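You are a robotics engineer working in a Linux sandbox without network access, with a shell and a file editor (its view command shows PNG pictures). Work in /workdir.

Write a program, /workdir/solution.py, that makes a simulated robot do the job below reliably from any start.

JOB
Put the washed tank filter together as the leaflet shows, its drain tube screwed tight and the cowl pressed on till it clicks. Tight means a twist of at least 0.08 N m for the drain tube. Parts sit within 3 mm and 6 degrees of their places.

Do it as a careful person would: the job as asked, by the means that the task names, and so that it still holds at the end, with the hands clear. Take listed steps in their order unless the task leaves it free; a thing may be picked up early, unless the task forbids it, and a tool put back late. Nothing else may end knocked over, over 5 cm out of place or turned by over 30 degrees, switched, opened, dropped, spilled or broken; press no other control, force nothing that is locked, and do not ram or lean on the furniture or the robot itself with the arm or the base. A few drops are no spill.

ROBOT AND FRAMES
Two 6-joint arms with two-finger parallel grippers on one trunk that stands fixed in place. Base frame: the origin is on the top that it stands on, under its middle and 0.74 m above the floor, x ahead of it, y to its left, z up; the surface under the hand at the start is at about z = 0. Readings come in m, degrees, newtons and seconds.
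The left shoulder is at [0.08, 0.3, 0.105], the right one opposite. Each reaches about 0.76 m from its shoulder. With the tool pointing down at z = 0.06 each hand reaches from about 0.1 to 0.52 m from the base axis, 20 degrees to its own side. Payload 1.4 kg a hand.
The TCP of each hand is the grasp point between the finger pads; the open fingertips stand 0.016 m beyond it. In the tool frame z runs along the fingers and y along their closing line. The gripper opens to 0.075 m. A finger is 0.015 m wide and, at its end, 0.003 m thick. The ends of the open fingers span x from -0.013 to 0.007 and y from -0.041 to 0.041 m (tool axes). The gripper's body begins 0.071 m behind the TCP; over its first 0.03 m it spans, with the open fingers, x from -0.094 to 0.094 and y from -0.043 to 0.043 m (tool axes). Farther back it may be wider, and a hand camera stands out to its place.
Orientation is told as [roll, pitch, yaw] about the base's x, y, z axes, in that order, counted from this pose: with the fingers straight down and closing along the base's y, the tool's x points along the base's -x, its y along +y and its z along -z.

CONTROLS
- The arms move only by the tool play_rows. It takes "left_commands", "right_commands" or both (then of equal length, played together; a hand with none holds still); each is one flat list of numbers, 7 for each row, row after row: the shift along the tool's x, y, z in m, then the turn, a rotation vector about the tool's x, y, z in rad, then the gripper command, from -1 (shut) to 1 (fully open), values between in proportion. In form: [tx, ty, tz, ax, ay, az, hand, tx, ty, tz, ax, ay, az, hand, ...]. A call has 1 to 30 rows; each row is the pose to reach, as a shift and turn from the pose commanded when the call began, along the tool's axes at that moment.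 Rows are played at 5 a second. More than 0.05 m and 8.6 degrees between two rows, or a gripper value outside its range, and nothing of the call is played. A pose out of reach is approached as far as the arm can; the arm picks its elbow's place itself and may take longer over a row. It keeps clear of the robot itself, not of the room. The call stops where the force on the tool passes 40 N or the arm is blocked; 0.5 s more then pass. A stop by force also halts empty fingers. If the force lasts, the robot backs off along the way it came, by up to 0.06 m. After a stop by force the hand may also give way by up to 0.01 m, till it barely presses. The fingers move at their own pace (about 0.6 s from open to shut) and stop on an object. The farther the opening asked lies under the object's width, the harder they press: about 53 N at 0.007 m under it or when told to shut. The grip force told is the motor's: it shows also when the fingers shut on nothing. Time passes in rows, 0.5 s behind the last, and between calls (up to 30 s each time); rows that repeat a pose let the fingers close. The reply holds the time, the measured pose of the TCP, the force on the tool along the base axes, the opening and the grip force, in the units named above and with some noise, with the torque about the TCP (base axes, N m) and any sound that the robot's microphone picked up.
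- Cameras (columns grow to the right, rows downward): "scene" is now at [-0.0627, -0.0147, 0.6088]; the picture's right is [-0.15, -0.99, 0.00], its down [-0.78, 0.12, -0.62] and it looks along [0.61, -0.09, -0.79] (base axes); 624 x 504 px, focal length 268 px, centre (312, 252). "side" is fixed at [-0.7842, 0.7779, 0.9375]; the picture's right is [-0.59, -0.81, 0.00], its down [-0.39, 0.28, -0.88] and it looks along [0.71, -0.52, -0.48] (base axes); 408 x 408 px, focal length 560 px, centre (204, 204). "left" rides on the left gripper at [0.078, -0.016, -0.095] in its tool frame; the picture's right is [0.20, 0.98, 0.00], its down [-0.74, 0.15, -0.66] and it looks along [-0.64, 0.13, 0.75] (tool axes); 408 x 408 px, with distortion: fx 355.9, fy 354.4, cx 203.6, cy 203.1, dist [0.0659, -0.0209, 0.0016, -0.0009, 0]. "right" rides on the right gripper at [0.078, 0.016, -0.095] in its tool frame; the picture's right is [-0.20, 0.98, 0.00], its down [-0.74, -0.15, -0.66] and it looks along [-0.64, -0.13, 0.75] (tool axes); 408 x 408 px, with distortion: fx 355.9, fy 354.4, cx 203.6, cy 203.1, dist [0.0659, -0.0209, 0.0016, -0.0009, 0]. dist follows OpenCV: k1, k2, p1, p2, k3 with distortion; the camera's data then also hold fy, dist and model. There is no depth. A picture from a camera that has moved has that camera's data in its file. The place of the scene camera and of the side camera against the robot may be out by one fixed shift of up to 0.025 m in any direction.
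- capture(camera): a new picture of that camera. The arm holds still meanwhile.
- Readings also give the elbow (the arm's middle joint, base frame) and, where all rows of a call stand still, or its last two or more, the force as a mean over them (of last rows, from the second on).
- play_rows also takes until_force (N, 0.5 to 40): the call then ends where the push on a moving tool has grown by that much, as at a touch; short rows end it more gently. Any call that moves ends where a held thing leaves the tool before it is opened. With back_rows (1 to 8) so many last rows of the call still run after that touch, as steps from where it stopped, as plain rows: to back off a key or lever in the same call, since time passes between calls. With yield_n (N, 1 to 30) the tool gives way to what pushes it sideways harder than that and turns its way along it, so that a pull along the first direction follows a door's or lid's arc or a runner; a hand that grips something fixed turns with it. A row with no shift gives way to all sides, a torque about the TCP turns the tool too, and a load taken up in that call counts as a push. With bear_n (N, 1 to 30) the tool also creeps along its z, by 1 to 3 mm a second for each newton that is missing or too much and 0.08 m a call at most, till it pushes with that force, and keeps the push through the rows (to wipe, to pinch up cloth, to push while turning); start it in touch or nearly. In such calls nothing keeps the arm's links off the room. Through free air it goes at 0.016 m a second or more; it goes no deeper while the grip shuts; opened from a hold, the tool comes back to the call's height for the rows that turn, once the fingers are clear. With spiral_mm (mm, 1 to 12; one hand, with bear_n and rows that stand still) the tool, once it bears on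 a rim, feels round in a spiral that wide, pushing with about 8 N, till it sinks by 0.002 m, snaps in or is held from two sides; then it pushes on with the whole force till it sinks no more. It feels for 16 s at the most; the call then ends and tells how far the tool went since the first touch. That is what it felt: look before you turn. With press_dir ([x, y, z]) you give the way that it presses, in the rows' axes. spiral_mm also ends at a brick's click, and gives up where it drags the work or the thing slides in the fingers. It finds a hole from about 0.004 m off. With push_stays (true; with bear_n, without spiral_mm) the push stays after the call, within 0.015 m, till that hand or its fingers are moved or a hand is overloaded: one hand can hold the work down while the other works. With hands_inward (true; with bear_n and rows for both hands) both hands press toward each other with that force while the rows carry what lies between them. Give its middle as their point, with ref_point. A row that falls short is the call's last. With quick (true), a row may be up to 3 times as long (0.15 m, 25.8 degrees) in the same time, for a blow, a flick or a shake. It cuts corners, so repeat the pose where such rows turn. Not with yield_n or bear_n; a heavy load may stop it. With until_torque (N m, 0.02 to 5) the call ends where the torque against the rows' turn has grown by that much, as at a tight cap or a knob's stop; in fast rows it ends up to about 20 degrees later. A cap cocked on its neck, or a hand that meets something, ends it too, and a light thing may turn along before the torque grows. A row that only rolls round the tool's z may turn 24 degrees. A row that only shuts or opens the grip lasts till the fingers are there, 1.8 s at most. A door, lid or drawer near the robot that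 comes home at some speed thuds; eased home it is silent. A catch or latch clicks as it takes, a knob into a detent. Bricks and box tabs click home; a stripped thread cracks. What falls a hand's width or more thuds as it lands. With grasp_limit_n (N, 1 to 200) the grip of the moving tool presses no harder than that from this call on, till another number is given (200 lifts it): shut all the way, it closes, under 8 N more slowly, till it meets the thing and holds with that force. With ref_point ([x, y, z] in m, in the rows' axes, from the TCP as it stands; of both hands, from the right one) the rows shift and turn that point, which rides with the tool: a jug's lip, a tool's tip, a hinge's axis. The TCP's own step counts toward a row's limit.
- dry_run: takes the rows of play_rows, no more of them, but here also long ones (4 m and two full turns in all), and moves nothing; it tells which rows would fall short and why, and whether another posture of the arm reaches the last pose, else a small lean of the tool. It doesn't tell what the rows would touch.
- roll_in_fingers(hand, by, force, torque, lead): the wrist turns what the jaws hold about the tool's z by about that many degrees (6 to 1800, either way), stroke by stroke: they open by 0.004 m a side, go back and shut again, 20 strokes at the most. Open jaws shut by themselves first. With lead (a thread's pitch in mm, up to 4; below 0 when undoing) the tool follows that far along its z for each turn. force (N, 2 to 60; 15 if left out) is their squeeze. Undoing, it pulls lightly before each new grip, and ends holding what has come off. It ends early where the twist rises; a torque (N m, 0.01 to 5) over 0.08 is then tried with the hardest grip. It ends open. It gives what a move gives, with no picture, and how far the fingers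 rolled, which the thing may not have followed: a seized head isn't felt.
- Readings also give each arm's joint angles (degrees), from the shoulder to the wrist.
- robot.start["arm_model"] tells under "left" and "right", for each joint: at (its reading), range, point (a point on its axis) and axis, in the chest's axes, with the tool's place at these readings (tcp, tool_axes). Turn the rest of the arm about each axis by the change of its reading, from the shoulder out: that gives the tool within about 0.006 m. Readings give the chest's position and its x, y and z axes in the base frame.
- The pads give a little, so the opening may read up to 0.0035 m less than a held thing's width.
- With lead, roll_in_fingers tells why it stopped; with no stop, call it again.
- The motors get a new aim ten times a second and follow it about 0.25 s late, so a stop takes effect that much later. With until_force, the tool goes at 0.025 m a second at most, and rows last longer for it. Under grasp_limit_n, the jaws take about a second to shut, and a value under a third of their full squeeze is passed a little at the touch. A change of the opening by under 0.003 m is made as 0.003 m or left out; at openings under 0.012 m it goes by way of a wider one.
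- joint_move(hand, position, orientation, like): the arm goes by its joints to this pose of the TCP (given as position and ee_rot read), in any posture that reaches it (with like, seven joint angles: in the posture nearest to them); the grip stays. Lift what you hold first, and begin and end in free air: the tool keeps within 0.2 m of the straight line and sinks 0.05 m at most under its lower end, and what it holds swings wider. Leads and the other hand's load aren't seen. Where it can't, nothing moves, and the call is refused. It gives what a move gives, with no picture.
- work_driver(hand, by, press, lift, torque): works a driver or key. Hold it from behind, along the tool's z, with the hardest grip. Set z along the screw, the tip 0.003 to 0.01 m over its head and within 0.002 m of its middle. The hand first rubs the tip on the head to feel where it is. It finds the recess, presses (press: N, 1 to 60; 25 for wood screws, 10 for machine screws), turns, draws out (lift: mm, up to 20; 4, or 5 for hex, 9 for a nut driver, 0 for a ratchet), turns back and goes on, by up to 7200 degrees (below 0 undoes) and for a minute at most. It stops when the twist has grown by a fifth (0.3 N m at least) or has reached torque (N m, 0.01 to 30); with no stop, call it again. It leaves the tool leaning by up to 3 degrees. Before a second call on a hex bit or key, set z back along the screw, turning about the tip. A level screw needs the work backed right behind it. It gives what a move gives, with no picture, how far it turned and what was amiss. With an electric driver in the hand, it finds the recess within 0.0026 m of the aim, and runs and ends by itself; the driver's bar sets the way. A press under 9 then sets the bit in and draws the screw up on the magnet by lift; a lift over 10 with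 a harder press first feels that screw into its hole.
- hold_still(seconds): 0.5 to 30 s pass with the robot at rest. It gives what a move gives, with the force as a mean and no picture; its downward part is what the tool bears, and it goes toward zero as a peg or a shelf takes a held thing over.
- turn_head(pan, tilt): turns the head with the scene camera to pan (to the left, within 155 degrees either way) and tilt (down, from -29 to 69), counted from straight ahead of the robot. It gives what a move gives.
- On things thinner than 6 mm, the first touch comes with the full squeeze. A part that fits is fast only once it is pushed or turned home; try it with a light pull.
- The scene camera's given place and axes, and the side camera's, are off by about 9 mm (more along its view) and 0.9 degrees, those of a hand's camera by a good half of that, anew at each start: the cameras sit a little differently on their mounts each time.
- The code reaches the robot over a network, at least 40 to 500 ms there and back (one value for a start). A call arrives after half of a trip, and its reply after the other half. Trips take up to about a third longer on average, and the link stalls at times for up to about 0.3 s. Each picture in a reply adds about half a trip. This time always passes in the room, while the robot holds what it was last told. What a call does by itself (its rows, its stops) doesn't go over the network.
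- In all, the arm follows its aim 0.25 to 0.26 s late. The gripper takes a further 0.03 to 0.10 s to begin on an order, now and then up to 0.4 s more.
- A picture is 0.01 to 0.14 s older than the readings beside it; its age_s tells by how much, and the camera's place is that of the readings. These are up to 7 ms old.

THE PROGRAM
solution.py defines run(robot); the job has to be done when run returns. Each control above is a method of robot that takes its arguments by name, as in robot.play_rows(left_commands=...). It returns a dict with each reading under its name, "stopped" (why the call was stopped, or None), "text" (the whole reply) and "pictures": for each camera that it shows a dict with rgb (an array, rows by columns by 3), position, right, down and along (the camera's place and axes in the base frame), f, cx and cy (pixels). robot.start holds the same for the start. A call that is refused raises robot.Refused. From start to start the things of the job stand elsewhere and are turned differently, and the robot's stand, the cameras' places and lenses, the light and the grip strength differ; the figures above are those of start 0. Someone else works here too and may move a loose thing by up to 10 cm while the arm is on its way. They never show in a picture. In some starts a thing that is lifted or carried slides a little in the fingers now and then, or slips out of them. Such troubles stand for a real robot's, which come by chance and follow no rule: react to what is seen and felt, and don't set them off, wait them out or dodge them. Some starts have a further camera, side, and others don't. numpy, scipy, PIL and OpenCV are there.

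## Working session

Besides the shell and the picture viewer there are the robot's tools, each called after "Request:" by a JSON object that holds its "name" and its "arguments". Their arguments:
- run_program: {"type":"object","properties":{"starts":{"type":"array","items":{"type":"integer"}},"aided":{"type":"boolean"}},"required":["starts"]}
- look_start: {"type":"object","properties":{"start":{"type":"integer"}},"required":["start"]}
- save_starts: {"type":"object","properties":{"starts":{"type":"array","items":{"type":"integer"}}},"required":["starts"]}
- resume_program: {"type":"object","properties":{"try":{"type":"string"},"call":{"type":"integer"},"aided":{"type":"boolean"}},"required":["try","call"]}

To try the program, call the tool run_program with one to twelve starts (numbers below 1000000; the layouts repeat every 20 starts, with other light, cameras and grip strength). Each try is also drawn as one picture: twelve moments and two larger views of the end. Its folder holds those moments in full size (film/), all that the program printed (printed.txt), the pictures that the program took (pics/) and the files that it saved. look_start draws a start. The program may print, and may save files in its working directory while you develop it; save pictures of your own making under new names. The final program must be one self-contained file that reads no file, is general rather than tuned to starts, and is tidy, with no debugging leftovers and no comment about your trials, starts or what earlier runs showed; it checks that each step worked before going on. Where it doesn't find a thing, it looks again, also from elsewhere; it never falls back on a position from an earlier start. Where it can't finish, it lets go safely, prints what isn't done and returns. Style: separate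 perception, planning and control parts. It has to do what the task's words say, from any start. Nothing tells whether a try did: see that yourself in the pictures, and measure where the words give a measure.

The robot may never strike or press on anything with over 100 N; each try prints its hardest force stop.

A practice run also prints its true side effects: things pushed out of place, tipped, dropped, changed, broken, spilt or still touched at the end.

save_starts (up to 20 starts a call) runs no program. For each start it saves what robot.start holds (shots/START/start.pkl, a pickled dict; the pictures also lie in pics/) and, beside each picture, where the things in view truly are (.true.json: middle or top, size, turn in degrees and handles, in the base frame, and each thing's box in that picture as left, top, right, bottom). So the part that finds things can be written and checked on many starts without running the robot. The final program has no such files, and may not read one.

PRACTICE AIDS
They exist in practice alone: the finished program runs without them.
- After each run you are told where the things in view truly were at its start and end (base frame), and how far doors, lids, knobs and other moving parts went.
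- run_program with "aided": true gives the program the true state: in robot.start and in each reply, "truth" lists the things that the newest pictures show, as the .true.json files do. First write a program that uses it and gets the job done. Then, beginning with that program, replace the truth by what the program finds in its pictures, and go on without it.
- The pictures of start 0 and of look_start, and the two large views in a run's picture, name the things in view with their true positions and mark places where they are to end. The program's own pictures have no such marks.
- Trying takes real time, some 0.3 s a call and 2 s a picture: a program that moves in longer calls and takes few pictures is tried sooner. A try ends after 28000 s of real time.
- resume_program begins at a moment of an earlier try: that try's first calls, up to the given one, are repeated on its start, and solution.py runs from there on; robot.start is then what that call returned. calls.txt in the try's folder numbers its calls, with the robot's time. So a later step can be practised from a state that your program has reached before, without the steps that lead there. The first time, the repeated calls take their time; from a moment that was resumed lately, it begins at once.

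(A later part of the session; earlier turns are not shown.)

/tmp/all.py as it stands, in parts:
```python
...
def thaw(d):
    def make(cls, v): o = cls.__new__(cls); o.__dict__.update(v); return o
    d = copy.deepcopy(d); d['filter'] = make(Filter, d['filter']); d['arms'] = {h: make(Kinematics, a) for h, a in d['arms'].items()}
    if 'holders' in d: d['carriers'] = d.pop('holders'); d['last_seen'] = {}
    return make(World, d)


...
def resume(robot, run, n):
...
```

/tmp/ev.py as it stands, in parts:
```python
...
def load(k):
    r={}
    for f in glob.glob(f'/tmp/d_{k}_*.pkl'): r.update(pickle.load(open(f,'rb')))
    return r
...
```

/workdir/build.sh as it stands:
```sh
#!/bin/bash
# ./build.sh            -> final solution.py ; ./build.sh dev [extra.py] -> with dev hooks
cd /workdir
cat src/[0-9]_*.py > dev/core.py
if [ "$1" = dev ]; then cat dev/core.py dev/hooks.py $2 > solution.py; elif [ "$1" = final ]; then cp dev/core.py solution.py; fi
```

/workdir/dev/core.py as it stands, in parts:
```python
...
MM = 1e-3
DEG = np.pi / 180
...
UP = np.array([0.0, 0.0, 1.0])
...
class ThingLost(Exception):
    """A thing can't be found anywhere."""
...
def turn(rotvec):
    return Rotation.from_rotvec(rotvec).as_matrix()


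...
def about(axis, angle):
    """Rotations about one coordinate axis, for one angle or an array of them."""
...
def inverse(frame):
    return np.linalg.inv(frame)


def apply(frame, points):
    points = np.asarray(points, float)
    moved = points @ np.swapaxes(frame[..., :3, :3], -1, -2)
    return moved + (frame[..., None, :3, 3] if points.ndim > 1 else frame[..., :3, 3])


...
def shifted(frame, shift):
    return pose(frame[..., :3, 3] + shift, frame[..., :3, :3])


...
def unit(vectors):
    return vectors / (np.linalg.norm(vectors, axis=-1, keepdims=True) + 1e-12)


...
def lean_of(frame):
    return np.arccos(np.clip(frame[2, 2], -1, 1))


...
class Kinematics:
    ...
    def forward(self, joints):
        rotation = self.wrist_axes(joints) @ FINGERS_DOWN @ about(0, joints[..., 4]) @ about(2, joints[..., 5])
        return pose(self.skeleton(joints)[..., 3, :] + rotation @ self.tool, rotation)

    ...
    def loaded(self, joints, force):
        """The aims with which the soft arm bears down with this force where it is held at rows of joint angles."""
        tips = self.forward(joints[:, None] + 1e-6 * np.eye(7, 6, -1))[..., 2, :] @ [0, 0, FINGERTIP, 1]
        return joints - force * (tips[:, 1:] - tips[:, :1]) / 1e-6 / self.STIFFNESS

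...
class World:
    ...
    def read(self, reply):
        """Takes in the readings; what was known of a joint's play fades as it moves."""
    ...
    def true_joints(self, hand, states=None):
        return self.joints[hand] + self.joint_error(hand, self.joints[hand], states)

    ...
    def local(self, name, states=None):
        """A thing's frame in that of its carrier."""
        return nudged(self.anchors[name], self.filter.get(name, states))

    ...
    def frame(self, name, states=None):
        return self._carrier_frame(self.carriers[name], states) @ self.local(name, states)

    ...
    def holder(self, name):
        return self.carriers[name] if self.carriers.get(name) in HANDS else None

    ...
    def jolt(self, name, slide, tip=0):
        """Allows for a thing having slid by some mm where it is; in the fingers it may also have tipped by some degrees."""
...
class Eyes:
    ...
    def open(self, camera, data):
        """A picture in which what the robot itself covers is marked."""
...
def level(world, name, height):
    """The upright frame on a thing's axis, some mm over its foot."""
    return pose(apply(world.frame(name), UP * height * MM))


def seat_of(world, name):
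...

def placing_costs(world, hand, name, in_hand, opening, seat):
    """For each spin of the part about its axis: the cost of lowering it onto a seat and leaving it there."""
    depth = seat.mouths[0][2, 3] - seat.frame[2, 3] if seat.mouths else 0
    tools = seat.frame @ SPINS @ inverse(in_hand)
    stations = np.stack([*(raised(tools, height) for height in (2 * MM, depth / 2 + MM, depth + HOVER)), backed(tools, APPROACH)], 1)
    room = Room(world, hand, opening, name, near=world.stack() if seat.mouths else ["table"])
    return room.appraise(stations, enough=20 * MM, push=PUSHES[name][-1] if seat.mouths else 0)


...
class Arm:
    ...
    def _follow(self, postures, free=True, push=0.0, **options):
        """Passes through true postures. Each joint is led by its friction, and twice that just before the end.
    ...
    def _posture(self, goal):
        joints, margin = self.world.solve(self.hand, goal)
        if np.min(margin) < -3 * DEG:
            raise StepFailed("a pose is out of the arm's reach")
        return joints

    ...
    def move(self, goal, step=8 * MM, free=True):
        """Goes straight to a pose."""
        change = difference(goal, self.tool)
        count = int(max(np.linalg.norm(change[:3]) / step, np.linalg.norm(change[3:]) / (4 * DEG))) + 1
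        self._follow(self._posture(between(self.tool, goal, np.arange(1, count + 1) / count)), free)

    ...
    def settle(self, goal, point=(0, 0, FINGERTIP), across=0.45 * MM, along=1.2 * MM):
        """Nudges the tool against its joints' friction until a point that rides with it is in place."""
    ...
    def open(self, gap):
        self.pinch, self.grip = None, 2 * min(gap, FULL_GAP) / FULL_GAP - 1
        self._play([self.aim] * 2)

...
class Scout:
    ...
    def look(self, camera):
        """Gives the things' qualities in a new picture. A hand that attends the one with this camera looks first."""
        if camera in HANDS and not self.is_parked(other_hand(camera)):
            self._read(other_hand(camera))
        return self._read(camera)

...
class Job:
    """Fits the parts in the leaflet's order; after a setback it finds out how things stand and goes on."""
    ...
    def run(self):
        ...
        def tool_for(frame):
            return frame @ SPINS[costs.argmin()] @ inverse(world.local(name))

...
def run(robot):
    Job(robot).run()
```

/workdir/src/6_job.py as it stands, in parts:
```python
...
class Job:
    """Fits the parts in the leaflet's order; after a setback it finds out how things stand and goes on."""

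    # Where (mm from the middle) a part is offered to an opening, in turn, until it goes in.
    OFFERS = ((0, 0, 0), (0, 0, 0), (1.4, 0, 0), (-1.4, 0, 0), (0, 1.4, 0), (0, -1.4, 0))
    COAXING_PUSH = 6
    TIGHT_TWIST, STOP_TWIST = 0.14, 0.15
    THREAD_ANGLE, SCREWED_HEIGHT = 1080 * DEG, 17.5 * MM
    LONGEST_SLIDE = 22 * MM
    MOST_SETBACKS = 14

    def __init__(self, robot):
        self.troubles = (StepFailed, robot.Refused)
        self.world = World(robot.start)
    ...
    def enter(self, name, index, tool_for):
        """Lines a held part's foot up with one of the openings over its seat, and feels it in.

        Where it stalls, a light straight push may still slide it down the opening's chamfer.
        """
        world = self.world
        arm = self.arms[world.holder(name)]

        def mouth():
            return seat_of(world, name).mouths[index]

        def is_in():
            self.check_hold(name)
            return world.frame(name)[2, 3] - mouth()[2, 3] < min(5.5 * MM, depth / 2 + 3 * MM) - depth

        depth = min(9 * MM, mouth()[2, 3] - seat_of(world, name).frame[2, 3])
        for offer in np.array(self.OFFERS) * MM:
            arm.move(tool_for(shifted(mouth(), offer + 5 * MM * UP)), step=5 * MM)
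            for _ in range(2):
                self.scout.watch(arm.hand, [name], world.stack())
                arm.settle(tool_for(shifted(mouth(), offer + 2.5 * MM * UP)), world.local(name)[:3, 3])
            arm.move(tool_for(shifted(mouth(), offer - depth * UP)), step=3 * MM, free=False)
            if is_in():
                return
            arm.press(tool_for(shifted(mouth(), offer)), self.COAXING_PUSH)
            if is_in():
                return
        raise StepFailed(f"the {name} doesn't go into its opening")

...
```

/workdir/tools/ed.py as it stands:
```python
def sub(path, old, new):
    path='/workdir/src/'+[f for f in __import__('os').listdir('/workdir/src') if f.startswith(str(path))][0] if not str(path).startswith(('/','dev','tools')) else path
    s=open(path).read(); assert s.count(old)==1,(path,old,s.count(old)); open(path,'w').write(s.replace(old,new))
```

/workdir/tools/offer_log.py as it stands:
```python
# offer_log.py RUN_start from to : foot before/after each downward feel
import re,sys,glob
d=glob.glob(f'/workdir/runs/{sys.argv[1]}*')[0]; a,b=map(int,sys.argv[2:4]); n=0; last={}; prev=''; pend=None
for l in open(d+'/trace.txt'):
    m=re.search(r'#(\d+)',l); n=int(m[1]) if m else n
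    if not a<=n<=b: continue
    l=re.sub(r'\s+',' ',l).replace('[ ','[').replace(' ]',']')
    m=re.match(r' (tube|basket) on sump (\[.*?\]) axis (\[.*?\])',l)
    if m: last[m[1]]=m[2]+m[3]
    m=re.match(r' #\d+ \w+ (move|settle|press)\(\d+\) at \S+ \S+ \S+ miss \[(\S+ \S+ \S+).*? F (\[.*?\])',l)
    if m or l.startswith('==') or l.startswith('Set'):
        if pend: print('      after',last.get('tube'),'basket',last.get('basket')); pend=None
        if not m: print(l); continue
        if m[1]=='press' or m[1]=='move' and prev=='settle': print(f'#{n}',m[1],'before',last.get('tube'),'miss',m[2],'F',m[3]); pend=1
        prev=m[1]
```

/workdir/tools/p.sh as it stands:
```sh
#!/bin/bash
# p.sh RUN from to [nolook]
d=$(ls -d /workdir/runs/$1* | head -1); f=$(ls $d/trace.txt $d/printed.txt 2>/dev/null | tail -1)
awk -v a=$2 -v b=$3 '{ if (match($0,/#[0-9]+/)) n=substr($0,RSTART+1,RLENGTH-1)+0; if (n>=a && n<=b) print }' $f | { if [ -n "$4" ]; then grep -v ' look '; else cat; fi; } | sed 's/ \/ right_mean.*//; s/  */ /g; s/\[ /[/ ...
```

```bash
cd /workdir && python tools/offer_log.py 043_start199 209 460 | cut -c1-150; W=170 tools/p.sh 043_start199 228 310 | grep -v 'mesh on' | head -150
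```

```text
== #209 fit tube (216s) 
== #209 put tube (216s) 
== #217 enter tube (229s) 
#230 move before [0.33 1.19 57.02][0.01 0.19] miss -0.7 -0.08 -0.1 F [0.4, 0.5, 0.1]
      after [-2.89 1.5 46.22][-0.4 -0.03] basket [-1.79 1.76 52.21][0.02 0.26]
== #232 enter tube (246s) 
#244 move before [-0.73 0.85 30.67][-0. -0.05] miss 0.71 1.18 7.1 F [-0.3, 0.5, 0.6]
      after [-0.15 0.98 27.62][-0.07 -0.36] basket [-1.76 0.58 53.01][0.04 0.34]
#248 press before [-0.15 0.98 27.62][-0.07 -0.36] miss -1.33 1.7 -0.19 F [-0.6, -1.6, -1.3]
      after [-0.69 1.21 27.73][-0.02 -0.28] basket [-1.82 0.65 53.][-0. 0.34]
#259 move before [-0.74 -0.02 30.25][0.11 -0.04] miss 0.81 1.52 7.41 F [0.8, 0.6, 1.9]
      after [1.32 3.15 27.54][-0.56 -0.83] basket [-0.41 1.97 53.61][1.73 1.49]
#263 press before [1.32 3.15 27.54][-0.56 -0.83] miss 0.61 1.97 -0.14 F [1.1, 3.0, 1.3]
      after [0.62 2.72 27.85][-0.31 -0.34] basket [-0.32 1.92 53.5][1.66 1.45]
#285 move before [-0.37 -0.2 29.52][0.24 0.2] miss 1.33 1.39 7.08 F [-3.6, -4.5, -2.0]
      after [0.18 2.18 27.38][-0.63 -0.94] basket [1.03 2.9 56.43][3.77 -0.02]
#289 press before [0.18 2.18 27.38][-0.63 -0.94] miss -1.33 1.41 -0.51 F [-2.6, -4.6, -2.6]
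      after [-0.59 0.96 26.7][-0.06 -0.05] basket [-0.33 2.66 55.93][5.6 0.05]
#298 move before [-1.2 0.16 31.57][-0.1 0.05] miss 1.14 1.39 7.45 F [1.1, 3.2, 2.3]
      after [2.93 3.91 28.2][-0.74 -1.28] basket [1.32 3.14 56.78][6.59 2.44]
#302 press before [2.93 3.91 28.2][-0.74 -1.28] miss 2.32 1.86 -0.02 F [-3.3, -4.0, -2.9]
      after [3.18 3.7 28.24][-0.69 -0.86] basket [1.77 3.29 56.73][6.6 2.49]
Setback: the mesh is not where it was 
== #307 recover (398s) 
== #317 fit tube (419s) 
== #317 put tube (419s) 
== #326 enter tube (434s) 
#343 move before [-2.28 -0.48 56.86][0.07 0.29] miss -0.53 -1.19 -1.36 F [-0.1, 1.1, -1.9]
      after [-1.71 -1.2 44.87][0.14 0.07] basket [-0.5 -0.14 52.68][-0.46 -0.18]
== #345 enter tube (454s) 
#357 move before [-0.03 -0.87 29.58][0.06 0.13] miss 1.2 0.61 7.04 F [1.1, 2.8, 3.4]
      after [1.82 1.9 27.89][-0.41 -0.58] basket [0.12 1.33 53.44][1.11 1.11]
#361 press before [1.82 1.9 27.89][-0.41 -0.58] miss -0.35 1.77 0.15 F [-1.2, -0.9, -1.1]
      after [1.18 2.17 27.9][-0.5 -0.6] basket [0.15 1.49 53.91][1.7 1.67]
#377 move before [-0. 0.89 31.57][-0.04 -0.07] miss 0.78 2.52 7.43 F [-1.5, -3.4, -0.5]
      after [1.78 4.85 29.77][-0.48 -1.16] basket [0.46 3.03 57.1][3.27 2.86]
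#381 press before [1.78 4.85 29.77][-0.48 -1.16] miss 0. 2.45 2.4 F [3.1, 5.4, 3.1]
      after [2.15 4.81 29.77][-0.62 -1.24] basket [0.96 2.93 56.87][3.21 2.94]
#394 move before [1.64 0.76 29.84][0.07 -0.02] miss 0.44 1.87 8.04 F [1.1, 1.9, 0.1]
      after [3.05 3.62 28.79][-0.47 -0.93] basket [1.82 2.74 55.48][2.53 1.83]
#398 press before [3.05 3.62 28.79][-0.47 -0.93] miss -0.53 2.82 0.68 F [0.7, -0.6, -1.6]
      after [3.38 3.76 28.88][-0.53 -0.92] basket [2. 2.73 55.35][2.45 1.87]
#415 move before [-0.75 -0.22 30.91][0.08 -0.04] miss -0.75 0.91 4.73 F [-0.8, 0.3, 0.1]
      after [0.19 0.56 25.6][-0.34 -0.16] basket [-0.67 -0.23 53.85][-0.68 -0.97]
#420 press before [0.19 0.56 25.6][-0.34 -0.16] miss -1.17 -0.47 1.6 F [1.4, -0.3, -1.1]
      after [-0.83 -0.01 21.96][-0.5 0.02] basket [-1.44 0.76 53.66][-0.78 -0.78]
== #426 screw_tube (585s) 
 #229 right settle(2) at [335.86 113.83 174.3] miss [0.39 0.01 0.25 -0.08 0.02 0.08] F [0.1, -1.5, 1.5] Tz 0.01 gap 29.0 34.8
 #230 right move(1) at [334.77 113.73 162.44] miss [-0.7 -0.08 -0.1 0.23 0.01 -0.27] F [0.4, 0.5, 0.1] Tz 0.01 gap 29.0 34.7
 #231 look left corr [0.11 0.14 -0.13]: basket q0.78 n118 s2 | board q0.87 n74 s2 | sump q0.40 n154 s1 | mesh q0.74 n58 s0 | tube q0.74 n43 s1 | cowl q0.49 n17 s0
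 basket on sump [-1.85 1.66 52.02] axis [-0.78 -0.1] 
 tube on sump [-2.66 1.72 46.4] axis [-0.4 -0.12] in hand [96.09 0.07 65.17] axis [-0.87 -0. -0.5]
 #232 look right corr [-0.25 -0.11 0.16]: basket!(0.61) q0.79 n194 s0 | tube q0.75 n118 s0
 basket on sump [-1.79 1.76 52.21] axis [0.02 0.26] 
 tube on sump [-2.89 1.5 46.22] axis [-0.4 -0.03] in hand [96.46 0.14 65.24] axis [-0.87 -0. -0.5]
== #232 enter tube (246s)
 #233 right move(1) at [336.08 112.55 149.06] miss [-0.81 -0.7 -0.34 -0.08 0.01 0.06] F [-0.6, -1.2, -2.2] Tz 0.03 gap 29.0 34.6
 #234 look left corr [0.04 0.05 0.05]: basket q0.78 n116 s3 | board q0.88 n69 s0 | sump q0.40 n154 s0 | mesh q0.68 n57 s1 | tube q0.66 n34 s2 | cowl q0.52 n17 s0
 basket on sump [-1.87 -0.01 52.38] axis [-0.36 0.43] 
 tube on sump [-0.32 -1.21 33.15] axis [-0.43 0.19] in hand [96.11 0.06 65.71] axis [-0.87 0. -0.5]
 #235 look right corr [-1.38 0.43 -0.13]: basket q0.54 n241 s5 | tube q0.65 n100 s0 | mesh q0.83 n53 s1
 basket on sump [-2.64 0.22 52.68] axis [-0.25 0.35] 
 tube on sump [-2.21 -0.7 33.07] axis [-0.14 0.14] in hand [96.17 0.11 65.52] axis [-0.87 -0. -0.5]
 #237 right settle(2) at [336.69 113.32 146.81] miss [0.02 0.29 0.01 0.04 -0.02 0.19] F [-1.0, 0.0, -1.4] Tz -0.06 gap 29.0 34.4
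 #238 look left corr [-0. 0.01 0.]: basket q0.73 n118 s2 | board q0.87 n69 s0 | sump q0.38 n154 s0 | mesh q0.69 n57 s0 | tube q0.62 n34 s0 | cowl q0.51 n17 s0
 basket on sump [-2.59 0.42 52.75] axis [-0.29 0.31] 
 tube on sump [-0.01 0.6 30.75] axis [-0.04 -0.04] in hand [96.23 0.12 65.43] axis [-0.87 -0. -0.5]
 #239 look right corr [-0.69 0.21 -0.09]: basket q0.53 n244 s5 | tube q0.67 n98 s0 | mesh!(0.61) q0.80 n57 s2
 basket on sump [-2.52 0.41 52.75] axis [-0.27 0.3] 
 tube on sump [-0.73 0.85 30.67] axis [-0. -0.05] in hand [96.24 0.15 65.4] axis [-0.87 -0. -0.5]
 #243 right settle(4) at [336.56 113.47 146.93] miss [-0.05 0.47 0.15 0.05 -0.04 -0.05] F [-0.6, -1.7, -1.8] Tz 0.02 gap 29.0 34.4
 #244 right move(1) at [337.32 114.18 143.88] miss [0.71 1.18 7.1 0.81 -0.42 0.05] F [-0.3, 0.5, 0.6] Tz -0.04 gap 29.0 34.5
 #245 look left corr [-0.52 -0.45 0.12]: basket!(0.42) q0.70 n116 s0 | sump q0.57 n155 s1 | board!(0.67) q0.89 n67 s1 | mesh q0.72 n58 s2 | tube q0.65 n35 s2 | cowl q0.26
 basket on sump [-1.75 0.46 53.06] axis [-0.23 0.34] 
 tube on sump [0.24 0.14 27.75] axis [0.02 -0.08] in hand [97.22 0.11 63.07] axis [-0.88 -0. -0.48]
 #246 look right corr [-0.56 0.18 0.38]: basket q0.55 n244 s1 | tube q0.74 n93 s3 | mesh q0.70 n91 s2
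 basket on sump [-1.76 0.58 53.01] axis [0.04 0.34] 
 tube on sump [-0.15 0.98 27.62] axis [-0.07 -0.36] in hand [97.42 0.32 63.76] axis [-0.87 -0. -0.49]
 pressed: tip [2.41 5.61 134.01] F [-1.29, -1.09, 5.36] [-0.8, -1.8, 4.3] T [-0.11, 0.04, 0.03] lag [-0.03 2.13 1.57 4.12 0.27 -0.02]
 pressed: tip [2.02 6.95 135.96] F None [-0.6, -1.6, -1.3] T [0.01, -0.02, 0.11] lag [-0.15 0.05 0.15 0.11 -0.04 -0.01]
 #248 right press(2) at [335.78 115.41 144.25] miss [-1.33 1.7 -0.19 0.37 -0.05 0.32] F [-0.6, -1.6, -1.3] Tz 0.11 gap 29.0 34.3
 #249 look left corr [-0.03 0.06 0.04]: basket q0.70 n116 s1 | sump q0.55 n156 s0 | board q0.87 n67 s0 | mesh q0.67 n65 s0 | tube q0.59 n27 s1 | cowl q0.24 n20 s0
 basket on sump [-1.83 0.69 52.99] axis [-0.01 0.34] 
 tube on sump [-2.15 0.63 28.13] axis [0.29 0.22] in hand [98.12 0.27 62.06] axis [-0.88 -0. -0.48]
 #250 look right corr [0.79 -0.69 -0.07]: basket q0.64 n246 s1 | tube q0.67 n93 s1 | mesh q0.71 n92 s2
 basket on sump [-1.82 0.65 53.] axis [-0. 0.34] 
 tube on sump [-0.69 1.21 27.73] axis [-0.02 -0.28] in hand [97.71 0.44 63.49] axis [-0.87 -0. -0.49]
 #251 right move(1) at [337.47 114.66 149.61] miss [0.16 0.79 0.05 0.01 0.17 0.14] F [-1.4, -1.5, -1.6] Tz 0.0 gap 29.0 34.2
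 #252 look left corr [-0. 0.06 0.03]: basket q0.69 n118 s0 | sump q0.55 n156 s0 | board q0.88 n67 s0 | mesh q0.67 n65 s0 | tube q0.58 n33 s0 | cowl q0.26 n20 s0
 basket on sump [-1.85 0.64 52.99] axis [-0.04 0.32] 
 tube on sump [-0.34 0.7 32.98] axis [0.18 0.01] in hand [97.73 0.45 63.45] axis [-0.87 -0. -0.49]
 #253 look right corr [-0.25 -0.25 -0.32]: basket q0.61 n246 s2 | tube q0.69 n101 s0 | mesh!(0.68) q0.91 n54 s1
 basket on sump [-1.88 0.65 53.01] axis [-0.03 0.32] 
 tube on sump [-0.4 0.79 32.74] axis [0.15 -0.07] in hand [97.42 0.41 63.83] axis [-0.87 -0. -0.49]
 #255 right settle(2) at [337.32 113.26 146.84] miss [0.11 -0.46 -0.16 -0.01 0.15 -0.03] F [-1.5, -3.1, -1.6] Tz -0.03 gap 29.0 34.5
 #256 look left corr [0.04 0.11 0.02]: basket q0.71 n116 s1 | sump q0.52 n156 s1 | board q0.87 n68 s0 | mesh q0.76 n57 s2 | tube q0.66 n32 s1 | cowl q0.25 n20 s0
 basket on sump [-1.98 0.62 52.99] axis [-0.05 0.32] 
 tube on sump [-0.24 -0.24 30.42] axis [0.1 -0.02] in hand [97.31 0.39 63.99] axis [-0.87 -0. -0.49]
 #257 look right corr [-0.48 0.18 -0.19]: basket q0.54 n244 s3 | tube q0.73 n97 s0 | mesh q0.87 n57 s4
 basket on sump [-2.01 0.62 52.99] axis [-0.05 0.32] 
 tube on sump [-0.74 -0.02 30.25] axis [0.11 -0.04] in hand [97.24 0.37 64.05] axis [-0.87 -0. -0.49]
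 #258 right settle(1) at [337.07 113.4 146.94] miss [-0.07 -0.2 -0.02 -0.07 0.12 -0.07] F [0.9, 0.7, -1.2] Tz -0.02 gap 29.0 34.4
 #259 right move(1) at [337.95 115.13 144.37] miss [0.81 1.52 7.41 0.72 -0.46 0.08] F [0.8, 0.6, 1.9] Tz -0.05 gap 29.0 34.6
 #260 look left corr [-0.08 0.08 -0.48]: basket!(0.28) q0.64 n115 s3 | sump q0.56 n155 s1 | board q0.87 n66 s1 | mesh!(0.42) q0.69 n70 s1 | tube q0.72 n28 s0 | cowl q0.31
 basket on sump [-1.11 2.04 54.13] axis [1.75 1.75] 
 tube on sump [1.61 2.87 27.67] axis [-0.48 -0.74] in hand [97.4 0.36 64.12] axis [-0.87 -0. -0.49]
 #261 look right corr [-0.58 -0.12 -0.4]: basket q0.60 n237 s2 | mesh q0.77 n64 s18 | tube q0.71 n91 s1
 basket on sump [-0.41 1.97 53.61] axis [1.73 1.49] 
 tube on sump [1.32 3.15 27.54] axis [-0.56 -0.83] in hand [96.85 0.33 64.53] axis [-0.87 -0. -0.49]
 pressed: tip [2.75 6.81 133.83] F [-1.61, -1.6, 4.97] [-1.5, -2.9, 4.2] T [-0.06, 0.03, 0.02] lag [-0.2 2.04 1.28 4.95 -0.03 0.07]
 pressed: tip [3.97 7.03 135.92] F None [1.1, 3.0, 1.3] T [-0.19, 0.09, -0.04] lag [0.13 -0.01 0.41 -0.3 0.12 0.05]
 #263 right press(2) at [337.7 115.44 144.26] miss [0.61 1.97 -0.14 0.5 -0.37 0.15] F [1.1, 3.0, 1.3] Tz -0.04 gap 29.0 34.6
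 #264 look left corr [-0.12 0.17 -0.13]: basket q0.69 n114 s0 | sump q0.58 n155 s0 | board q0.87 n67 s0 | mesh q0.71 n64 s0 | tube q0.70 n28 s0 | cowl q0.29 n20 s0
 basket on sump [-0.45 1.95 53.59] axis [1.72 1.52] 
 tube on sump [0.96 2.5 27.66] axis [-0.22 -0.26] in hand [97.14 0.33 64.17] axis [-0.87 -0. -0.49]
 #265 look right corr [-0.39 0.11 0.21]: basket q0.62 n239 s1 | mesh q0.76 n70 s4 | tube q0.67 n93 s0
 basket on sump [-0.32 1.92 53.5] axis [1.66 1.45] 
 tube on sump [0.62 2.72 27.85] axis [-0.31 -0.34] in hand [97.08 0.37 64.34] axis [-0.87 -0. -0.49]
 #266 right move(1) at [338.07 114.19 146.91] miss [-0.53 0.7 -2.57 -0.23 0.35 0.23] F [-1.4, -2.4, -2.4] Tz 0.04 gap 29.0 34.5
 #267 look left corr [-0.09 0.28 0.2]: basket!(0.20) q0.73 n111 s3 | board q0.87 n68 s1 | sump q0.57 n157 s1 | mesh!(0.39) q0.72 n66 s3 | tube q0.68 n32 s0 | cowl q0.26 n
 basket on sump [-0.86 0.09 52.48] axis [-0.35 0.45] 
 tube on sump [-0.09 0.21 30.05] axis [0.35 0.26] in hand [97.06 0.36 64.37] axis [-0.87 -0. -0.49]
 #268 look right corr [-0.35 -0.2 -0.31]: basket q0.63 n245 s3 | tube q0.72 n98 s0 | mesh q0.80 n54 s4
 basket on sump [-1.19 0.45 52.59] axis [-0.44 0.02] 
 tube on sump [-0.26 0.16 29.81] axis [0.33 0.26] in hand [96.79 0.27 64.68] axis [-0.87 -0. -0.49]
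 #275 right settle(7) at [338.36 112.96 146.18] miss [-0.1 -0.36 -0.74 -0.14 0.18 0.36] F [-5.4, -6.1, -4.3] Tz 0.01 gap 29.0 34.3
 #276 look left corr [-0.06 0.13 -0.12]: basket q0.68 n118 s6 | sump q0.57 n156 s0 | board q0.86 n68 s1 | mesh q0.71 n57 s2 | tube q0.64 n31 s0 | cowl q0.26 n20 s0
 basket on sump [-1.34 0.12 52.57] axis [-0.43 0.04] 
 tube on sump [0.61 -0.48 29.55] axis [0.19 0.17] in hand [96.74 0.26 64.75] axis [-0.87 -0. -0.49]
 #277 look right corr [-0.86 0.38 -0.04]: basket q0.61 n245 s4 | tube q0.74 n97 s0 | mesh q0.73 n57 s3
 basket on sump [-1.27 0.17 52.51] axis [-0.42 -0.06] 
 tube on sump [-0.37 -0.2 29.52] axis [0.24 0.2] in hand [96.74 0.26 64.72] axis [-0.87 -0. -0.49]
 #284 right settle(7) at [338.5 113.12 147.15] miss [0.1 -0.16 0.25 0.08 -0.07 -0.24] F [0.4, 0.4, 0.6] Tz 0.08 gap 29.0 33.9
 #285 right move(1) at [339.72 114.67 143.98] miss [1.33 1.39 7.08 1.02 -0.56 0.06] F [-3.6, -4.5, -2.0] Tz -0.05 gap 29.0 34.7
 #286 look left corr [0.34 -0.59 -0.85]: basket!(0.12) q0.51 n116 s8 | sump q0.57 n150 s6 | board q0.80 n66 s3 | mesh!(0.39) q0.71 n86 s16 | tube q0.58 n27 s2 | cowl q0.2
 basket on sump [-0.19 3.24 57.09] axis [2.9 -0.1] 
 tube on sump [-1.84 1.75 28.06] axis [-0.29 -0.69] in hand [97.27 0.22 63.14] axis [-0.87 -0. -0.49]
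 #287 look right corr [0.24 -0.19 -0.46]: basket q0.54 n220 s5 | mesh q0.74 n87 s11 | tube q0.77 n87 s4
 basket on sump [1.03 2.9 56.43] axis [3.77 -0.02] 
 tube on sump [0.18 2.18 27.38] axis [-0.63 -0.94] in hand [96.62 0.2 64.68] axis [-0.87 -0. -0.49]
 pressed: tip [2.66 6.04 133.37] F [-1.93, -1.23, 4.62] [-1.9, -1.9, 5.0] T [-0.11, 0.14, -0.04] lag [-0.17 2.21 1.27 4.48 0.24 -0.12]
 pressed: tip [3.29 6.41 135.4] F None [-2.6, -4.6, -2.6] T [0.13, 0.0, -0.03] lag [-0.03 0.15 -0.03 0.3 -0.2 -0.06]
 #289 right press(2) at [341.17 115.31 143.87] miss [-1.33 1.41 -0.51 0.62 -0.17 0.1] F [-2.6, -4.6, -2.6] Tz -0.03 gap 29.0 34.1
 #290 look left corr [-0.11 -0.17 0.19]: basket q0.56 n112 s1 | board q0.85 n67 s1 | sump q0.51 n149 s1 | mesh q0.73 n90 s1 | tube q0.63 n27 s0 | cowl q0.24 n20 s0
 basket on sump [1.06 2.86 56.57] axis [3.86 -0.01] 
 tube on sump [-0.31 0.96 27.83] axis [0.23 0.06] in hand [97.43 0.14 62.99] axis [-0.88 -0. -0.48]
 #291 look right corr [-0.81 -0.33 -0.85]: basket!(0.53) q0.64 n220 s1 | mesh q0.73 n85 s1 | tube q0.74 n87 s1
 basket on sump [-0.33 2.66 55.93] axis [5.6 0.05] 
 tube on sump [-0.59 0.96 26.7] axis [-0.06 -0.05] in hand [97.19 0.29 63.97] axis [-0.87 -0. -0.49]
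 #292 right move(1) at [339.8 113.41 147.49] miss [-0.15 -0.47 -1.99 -0.22 0.12 -0.23] F [-4.8, -5.5, -4.0] Tz -0.04 gap 29.0 34.3
 #293 look left corr [-0.43 0.47 0.67]: basket!(0.13) q0.69 n108 s5 | board q0.88 n68 s4 | sump q0.47 n147 s0 | mesh!(0.36) q0.62 n73 s6 | tube q0.67 n31 s1 | cowl q0.31 
 basket on sump [-1.98 -0.53 53.49] axis [2.78 -0.6] 
 tube on sump [-1.43 -0.25 31.82] axis [0. 0.09] in hand [97. 0.25 64.2] axis [-0.87 -0. -0.49]
 #294 look right corr [0.14 -0.1 -0.03]: basket q0.63 n222 s2 | tube q0.69 n97 s0 | mesh q0.72 n70 s6
 basket on sump [-2.66 -0.37 53.86] axis [2.95 -0.55] 
 tube on sump [-1.25 -0.19 31.78] axis [0.05 0.03] in hand [96.93 0.28 64.31] axis [-0.87 -0. -0.49]
 #295 right settle(1) at [339.4 113.9 148.17] miss [-0.33 0.2 1.22 -0.01 -0.15 0.18] F [-0.2, 1.0, -0.7] Tz 0.0 gap 29.0 34.1
 #296 look left corr [-0.05 -0.21 0.2]: basket!(0.66) q0.77 n109 s1 | board q0.89 n68 s1 | sump q0.48 n140 s0 | mesh q0.66 n67 s3 | tube q0.71 n32 s0 | cowl q0.25 n20 s0
 basket on sump [-1.94 -0.22 53.72] axis [3.16 0.47] 
 tube on sump [-1.4 0.31 31.72] axis [-0.16 0.06] in hand [96.96 0.29 64.27] axis [-0.87 -0. -0.49]
 #297 look right corr [0.33 -0.23 -0.15]: basket q0.70 n240 s2 | tube q0.68 n96 s0 | mesh q0.69 n85 s5
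 basket on sump [-2.42 -0.05 54.04] axis [3.02 0.29] 
 tube on sump [-1.2 0.16 31.57] axis [-0.1 0.05] in hand [96.89 0.3 64.38] axis [-0.87 -0. -0.49]
 #297 right settle(0) at [339.75 113.84 148.02] miss [0. 0.17 1.07 -0.05 -0.1 0.25] F [-0.2, 1.0, -0.7] Tz 0.0 gap 29.0 34.1
 #298 right move(1) at [340.88 115.06 144.4] miss [1.14 1.39 7.45 1.2 -0.57 -0.22] F [1.1, 3.2, 2.3] Tz -0.06 gap 29.0 34.0
 #299 look left corr [0.24 -0.19 -0.12]: basket!(0.15) q0.52 n120 s7 | board q0.89 n66 s1 | sump q0.62 n145 s7 | mesh!(0.14) q0.81 n87 s21 | tube q0.59 n27 s0 | cowl q0.2
 basket on sump [-0.85 3.49 57.35] axis [6.34 2.58] 
 tube on sump [3.34 3.55 28.07] axis [-0.61 -1.27] in hand [96.93 0.27 64.18] axis [-0.87 -0. -0.49]
 #300 look right corr [-0.15 0.41 0.15]: basket q0.51 n109 s5 | mesh q0.86 n124 s11 | tube q0.74 n86 s2
 basket on sump [1.32 3.14 56.78] axis [6.59 2.44] 
 tube on sump [2.93 3.91 28.2] axis [-0.74 -1.28] in hand [96.97 0.23 64.18] axis [-0.87 -0. -0.49]
 pressed: tip [3.76 6.93 134.3] F [-1.29, -1.68, 3.96] [-0.9, -1.2, 4.5] T [0.02, 0.05, 0.08] lag [0.06 1.97 1.18 5.51 0.12 0.06]
 pressed: tip [4.56 7.16 136.13] F None [-3.3, -4.0, -2.9] T [0.1, -0.03, 0.08] lag [-0. 0.09 0.06 0.15 -0.19 -0.04]
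 #302 right press(2) at [340.29 116.06 144.45] miss [2.32 1.86 -0.02 0.97 -0.69 -0.16] F [-3.3, -4.0, -2.9] Tz 0.08 gap 29.0 34.1
 #303 look left corr [-0.11 0.04 -0.02]: basket q0.70 n112 s0 | sump q0.59 n155 s0 | board q0.88 n66 s0 | mesh q0.80 n85 s1 | tube q0.59 n27 s0 | cowl q0.25 n20 s0
 basket on sump [1.57 3.19 56.77] axis [6.61 2.52] 
 tube on sump [2.34 3.32 28.45] axis [-0.5 -0.67] in hand [97.27 0.26 63.45] axis [-0.87 -0. -0.49]
 #304 look right corr [0.2 -0.15 -0.12]: basket q0.53 n106 s1 | mesh q0.88 n128 s4 | tube q0.75 n86 s1
 basket on sump [1.77 3.29 56.73] axis [6.6 2.49] 
 tube on sump [3.18 3.7 28.24] axis [-0.69 -0.86] in hand [97. 0.24 64.17] axis [-0.87 -0. -0.49]
 #305 right move(1) at [338.68 114.67 148.71] miss [-0.12 -0.81 -0.75 -0.15 -0.03 -0.12] F [0.5, 1.6, 0.6] Tz 0.04 gap 29.0 34.8
 #306 find basket st in left span 0.01 -> q0.68 [342.63 121.05 53.13] axis [-0.41 0.11] (0.3s)
 #306 look left corr [0.02 0.02 0.01]: basket q0.16 n111 s0 | sump q0.59 n155 s0 | board q0.88 n67 s0 | mesh!(0.22) q0.47 n74 s4 | tube q0.73 n30 s0 | cowl q0.26 n20 s0 |
 basket on sump [-0.58 -0.13 52.64] axis [-0.41 0.11] 
 tube on sump [0.11 0.37 31.96] axis [-0.02 0.16] in hand [96.97 0.24 64.23] axis [-0.87 -0. -0.49]
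 #307 look right corr [0.04 -0.23 -0.27]: basket q0.63 n240 s2 | tube q0.71 n100 s0 | mesh q0.06 n56 s5
 basket on sump [-0.98 0.13 52.87] axis [-0.58 -0.11] 
 tube on sump [0.18 0.25 31.71] axis [0.03 0.17] in hand [96.84 0.25 64.4] axis [-0.87 -0. -0.49]
Setback: the mesh is not where it was
== #307 recover (398s)
 #308 left open(1) at [157.13 161.08 177.21] F [0.2, 0.3, -0.6] Tz -0.01 gap 35.7 0.1
 #309 left move(1) at [149.03 164.57 187.09] miss [0.33 0.93 -0.68 -0.19 0.06 0.71] F [-1.7, -1.6, 2.7] Tz 0.06 gap 35.7 0.1
 #310 right move(1) at [339.83 112.7 246.76] miss [1.18 -1.6 4.41 0.45 -0.74 -0.38] F [2.1, 2.8, 3.3] Tz 0.09 gap 29.0 34.2
```

```bash
cd /workdir && cat > dev/x7.py <<'EOF'


_enter = Job.enter
def trial_enter(self, name, index, tool_for):
    if index < 2: return _enter(self, name, index, tool_for)
    world = self.world; arm = self.arms[world.holder(name)]; rng = np.random.default_rng(1)
    mouth = lambda: seat_of(world, name).mouths[index]
    depth = 7.5 * MM
    out = unit((mouth()[:3, 3] - world.arms[arm.hand].base) * [1, 1, 0]); side = np.cross(UP, out)
    def state():
        f = (world.frame(name) - mouth())[:3, 3] * 1e3; b = inverse(level(world, 'sump', 0)) @ world.frame('basket')
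        return 'foot r%.1f t%.1f z%.1f basket %.1f/%.1f' % (f @ out, f @ side, f[2], b[2, 3] * 1e3, lean_of(b) / DEG), f[2] < -2
    k = 0
    for i in range(TRIALS):
        a = i * 2.4; r = (0, 1.5, 2.5)[i % 3]; offer = r * MM * (np.cos(a) * out + np.sin(a) * side)
        try:
            arm.move(tool_for(shifted(mouth(), offer + 5 * MM * UP)), step=5 * MM)
            self.scout.look(arm.hand)
            arm.settle(tool_for(shifted(mouth(), offer + 2.5 * MM * UP)), world.local(name)[:3, 3])
            arm.move(tool_for(shifted(mouth(), offer - depth * UP)), step=3 * MM, free=False)
            world.jolt(name, 1, 2); self.scout.look(arm.hand); s, ok = state()
            line = 'Setback X offer r%.1f t%.1f %s %s' % (offer @ out * 1e3, offer @ side * 1e3, 'IN  ' if ok else 'MISS', s)
            if not ok:
                push, radius = VARIANTS[k % len(VARIANTS)]; k += 1
                shares = np.linspace(0, 1, 22)[1:]
                ring = about(2, 4 * np.pi * shares)[:, :, 0] * (radius * MM * np.minimum(1, 2 * shares))[:, None]
                goal = tool_for(shifted(mouth(), offer))
                arm._follow(arm._posture(shifted(goal, np.r_[np.zeros((2, 3)), ring, np.zeros((1, 3))])), False, push)
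                arm.move(tool_for(shifted(mouth(), offer - depth * UP)), step=3 * MM, free=False)
                world.jolt(name, 1, 2); self.scout.look(arm.hand); s, ok = state()
                line += ' | spiral %s %s %s' % ((push, radius), 'IN  ' if ok else 'MISS', s)
            print(line)
        except StepFailed as e:
            print('Setback X', e)
    raise ThingLost('end of experiment')
Job.enter = trial_enter
Job.leave = lambda self: None
TRIALS, VARIANTS = 30, [(1.5, 3), (3, 3)]
def _run(robot):
    resume(robot, '041_start199', 209).run()
EOF
./build.sh dev dev/x7.py
```

```text
(no output)
```

Request:
{"name": "resume_program", "arguments": {"try": "runs/041_start199", "call": 209}}

```text
start 199: the program ran to its end; ended at 736 s after 340 calls; force stops 0; side effects: tf tube is still touched; picture: runs/044_start199/film.png
truly, at the start (base frame, m): 
truly, at the end (base frame, m): sump seal middle [0.323, 0.127, 0.017], turned 128.0 degrees; mesh filter middle [0.324, 0.128, 0.058], turned 90.0 degrees; crumb basket middle [0.325, 0.131, 0.078], turned 113.0 degrees; drain tube middle [0.325, 0.13, 0.097], turned -132.0 degrees; tube cowl middle [0.331, -0.085, 0.021], turned 90.0 degrees; filter sump middle [0.323, 0.127, 0.014], turned -89.0 degrees; blue filter board middle [0.331, -0.09, 0.014], turned -90.0 degrees; leaflet middle [0.596, 0.114, 0.133], turned -87.0 degrees

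#283 Setback X offer r-1.5 t-0.3 IN   foot r-0.2 t1.5 z-3.5 basket 52.6/0.5
#296 Setback X offer r2.1 t-1.3 MISS foot r5.5 t-0.9 z-0.4 basket 54.9/3.4 | spiral (1.5, 3) MISS foot r5.1 t-0.8 z-0.2 basket 54.7/3.6
#305 Setback X offer r0.0 t0.0 IN   foot r0.4 t1.0 z-4.0 basket 52.4/0.3
#313 Setback X offer r-0.7 t-1.3 IN   foot r0.0 t-0.2 z-3.6 basket 51.6/1.1
#324 Setback X offer r2.3 t0.9 MISS foot r3.3 t0.2 z-1.8 basket 52.0/1.0 | spiral (3, 3) IN   foot r-0.5 t1.3 z-7.9 basket 52.1/0.9
#336 Setback X offer r0.0 t0.0 IN   foot r0.2 t0.6 z-3.8 basket 52.0/0.8
#347 Setback X offer r0.6 t-1.4 IN   foot r1.4 t1.2 z-2.0 basket 52.0/0.8
#355 Setback X offer r0.7 t2.4 IN   foot r1.6 t1.3 z-3.1 basket 52.0/0.8
#366 Setback X offer r0.0 t0.0 IN   foot r0.4 t0.3 z-3.9 basket 52.2/0.4
#373 Setback X offer r1.5 t-0.3 IN   foot r1.6 t-0.1 z-2.3 basket 51.7/0.5
#381 Setback X offer r-1.4 t2.0 IN   foot r-0.2 t0.5 z-4.7 basket 52.1/0.2
#390 Setback X offer r0.0 t0.0 IN   foot r1.8 t-0.3 z-3.3 basket 51.8/0.8
#398 Setback X offer r1.1 t1.0 IN   foot r3.2 t-0.3 z-2.5 basket 51.7/0.6
#410 Setback X offer r-2.5 t0.1 IN   foot r-0.3 t-0.2 z-4.0 basket 51.6/0.2
#420 Setback X offer r0.0 t0.0 IN   foot r-0.4 t-0.9 z-8.6 basket 51.1/1.3
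#429 Setback X offer r-0.1 t1.5 IN   foot r1.0 t1.1 z-3.3 basket 51.9/0.8
#440 Setback X offer r-1.6 t-1.9 IN   foot r-0.7 t-0.1 z-4.1 basket 52.5/0.9
#454 Setback X offer r0.0 t0.0 IN   foot r0.7 t-0.1 z-2.5 basket 52.4/0.6
#460 Setback X offer r-1.2 t0.9 IN   foot r-0.8 t0.8 z-7.4 basket 52.4/0.6
#476 Setback X offer r0.6 t-2.4 MISS foot r4.5 t-1.1 z-0.7 basket 52.6/0.2 | spiral (1.5, 3) IN   foot r-0.3 t0.7 z-7.5 basket 52.3/0.2
#491 Setback X offer r0.0 t0.0 MISS foot r5.4 t0.4 z-0.2 basket 53.9/2.7 | spiral (3, 3) MISS foot r4.3 t0.1 z0.3 basket 53.7/2.6
#498 Setback X offer r-1.4 t-0.5 IN   foot r0.1 t1.3 z-2.4 basket 53.0/0.3
#510 Setback X offer r2.3 t-1.0 MISS foot r3.7 t0.3 z-1.4 basket 53.8/3.6 | spiral (1.5, 3) MISS foot r6.9 t0.9 z-0.4 basket 56.5/3.8
#521 Setback X offer r0.0 t0.0 IN   foot r0.1 t0.8 z-2.4 basket 53.1/0.2
#533 Setback X offer r-0.5 t-1.4 MISS foot r0.4 t1.0 z-2.0 basket 52.8/0.2 | spiral (3, 3) IN   foot r-0.7 t1.5 z-7.2 basket 52.5/1.2
#549 Setback X offer r2.2 t1.2 MISS foot r2.7 t1.9 z-1.1 basket 52.4/0.9 | spiral (1.5, 3) MISS foot r4.3 t1.3 z-0.6 basket 52.8/0.8
#549 Giving up: end of experiment
#549 Not done: the tube, the cowl.
#549 == end #549 looks 148  566s
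basket [0.0, 3.7, 52.8] mesh [-1.4, 0.7, 23.6]
```

```bash
cd /workdir && cat > /tmp/sl.py <<'EOF'
exec(open('/workdir/tools/ld.py').read())
import glob
for r in sorted(glob.glob('/workdir/runs/041*')):
    out=[]
    for l in open(r+'/trace.txt'):
        m=re.match(r'== #(\d+) enter (\w+)',l)
        if not m: continue
        f=[f for f in sorted(glob.glob(r+'/w*.pkl')) if int(f[-7:-4])>int(m[1])][0]
        w=thaw(pickle.load(open(f,'rb'))[0]); h=w.holder(m[2]); K=w.arms[h]; q=w.true_joints(h)[None]; p=w.local(m[2])[:3,3]
        d=apply(K.forward(K.loaded(q,-.1))[0],p)-apply(K.forward(q)[0],p); o=unit((w.frame(m[2])[:3,3]-K.base)*[1,1,0])
        out.append('%s %.2f/%.2f k%.1f'%(m[2][:2],d@o/d[2],d@np.cross(UP,o)/d[2],.1/d[2]/1e3))
    print(r[-3:],' | '.join(out))
EOF
python /tmp/sl.py | cut -c1-230
```

```text
138 se 0.50/0.02 k0.6 | me 0.97/-0.00 k0.3 | ba 0.77/-0.00 k0.4 | tu 0.59/0.00 k0.1 | tu 0.63/0.00 k0.1 | co 0.58/-0.00 k0.4
148 se 0.41/0.02 k0.2 | me 0.98/-0.00 k0.4 | ba 0.78/0.00 k0.4 | tu 0.99/-0.00 k0.4 | tu 1.06/-0.00 k0.4 | co 0.59/0.00 k0.4
152 se 0.53/0.03 k0.6 | me 0.99/0.00 k0.3 | ba 0.79/0.00 k0.4 | tu 0.67/-0.00 k0.2 | tu 0.72/-0.00 k0.2 | co 0.59/0.00 k0.4
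180 se 0.51/0.04 k0.6 | me 0.97/-0.00 k0.3 | ba 0.76/-0.00 k0.4 | tu 1.00/0.00 k0.3 | tu 1.07/0.00 k0.3 | co 0.57/-0.00 k0.4
181 se 0.82/0.04 k1.0 | me 1.12/-0.00 k0.9 | ba 1.07/0.01 k0.7 | tu 0.64/0.01 k0.1 | tu 0.69/0.01 k0.1 | tu 0.64/0.01 k0.1 | tu 0.69/0.01 k0.1 | co 0.37/-0.00 k0.2
182 se 0.64/0.05 k0.7 | me 1.10/-0.00 k0.5 | ba 0.90/-0.00 k0.5 | tu 1.11/-0.00 k0.5 | tu 1.20/-0.00 k0.5 | co 0.52/-0.00 k0.6
183 se 0.44/0.04 k0.6 | me 0.95/-0.00 k0.4 | ba 0.77/0.00 k0.4 | tu 1.01/0.00 k0.3 | tu 1.08/0.00 k0.3 | co 0.59/-0.00 k0.4
185 se 0.55/0.05 k0.6 | me 0.99/-0.00 k0.4 | ba 0.80/0.00 k0.4 | tu 0.99/0.00 k0.4 | tu 1.07/0.00 k0.4 | co 0.42/0.00 k0.5
187 se 0.54/0.05 k0.5 | me 0.98/-0.00 k0.3 | ba 0.77/0.00 k0.4 | tu 0.57/0.00 k0.1 | tu 0.62/-0.01 k0.1 | co 0.57/0.00 k0.4
189 se 0.54/0.05 k0.6 | me 0.99/-0.00 k0.3 | ba 0.79/0.00 k0.4 | tu 0.99/0.00 k0.4 | tu 1.06/0.00 k0.4 | co 0.61/0.00 k0.4
193 se 0.63/-0.06 k0.6 | me 1.02/0.00 k0.5 | ba 0.61/-0.01 k0.6 | tu 0.46/-0.01 k0.1 | tu 0.51/-0.00 k0.1 | tu 0.48/-0.01 k0.1 | tu 0.51/-0.01 k0.1 | tu 0.46/-0.01 k0.1 | tu 0.49/-0.02 k0.1 | co 0.46/-0.00 k0.5
199 se 0.49/0.03 k0.5 | me 0.96/-0.00 k0.3 | ba 0.73/-0.00 k0.4 | tu 0.63/0.00 k0.1 | tu 0.67/-0.00 k0.1 | co 0.57/-0.00 k0.3
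```

```bash
cd /workdir && cp /tmp/src_041/6_job.py src/6_job.py && python - <<'EOF'
exec(open('/workdir/tools/ed.py').read())
sub(6,'''    # Where (mm from the middle) a part is offered to an opening, in turn, until it goes in.
    OFFERS = ((0, 0, 0), (0, 0, 0), (1.4, 0, 0), (-1.4, 0, 0), (0, 1.4, 0), (0, -1.4, 0))
''','')
sub(6,'''        for offer in np.array(self.OFFERS) * MM:
''','''        for offer in plan_offers(world, name):
''')
sub(4,'''def placing_costs(''','''def plan_offers(world, name):
    """The shifts from an opening's middle at which a held part is offered to it in turn.

    A foot that lands on a rim skids away from the soft arm's shoulder, the long tube's most easily. Offered on the near
    side, it skids into the opening.
    """
    inward = unit((world.arms[world.holder(name)].base - world.frame("sump")[:3, 3]) * [1, 1, 0])
    offers = [(1.3 if name == "tube" else 0, 0), (1.3, 0), (2.6, 0), (1.3, 1.4), (1.3, -1.4), (-1, 0)]
    return np.array(offers) * MM @ [inward, np.cross(UP, inward)]


def placing_costs(''')
EOF
./build.sh dev && sed -n '/    def enter/,/raise StepFailed/p' src/6_job.py
```

```text
    def enter(self, name, index, tool_for):
        """Lines a held part's foot up with one of the openings over its seat, and feels it in."""
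        world = self.world
        arm = self.arms[world.holder(name)]

        def mouth():
            return seat_of(world, name).mouths[index]

        depth = min(9 * MM, mouth()[2, 3] - seat_of(world, name).frame[2, 3])
        for offer in plan_offers(world, name):
            arm.move(tool_for(shifted(mouth(), offer + 5 * MM * UP)), step=5 * MM)
            for _ in range(2):
                self.scout.watch(arm.hand, [name], world.stack())
                arm.settle(tool_for(shifted(mouth(), offer + 2.5 * MM * UP)), world.local(name)[:3, 3])
            arm.move(tool_for(shifted(mouth(), offer - depth * UP)), step=3 * MM, free=False)
            self.check_hold(name)
            if world.frame(name)[2, 3] - mouth()[2, 3] < min(5.5 * MM, depth / 2 + 3 * MM) - depth:
                return
        raise StepFailed(f"the {name} doesn't go into its opening")
```

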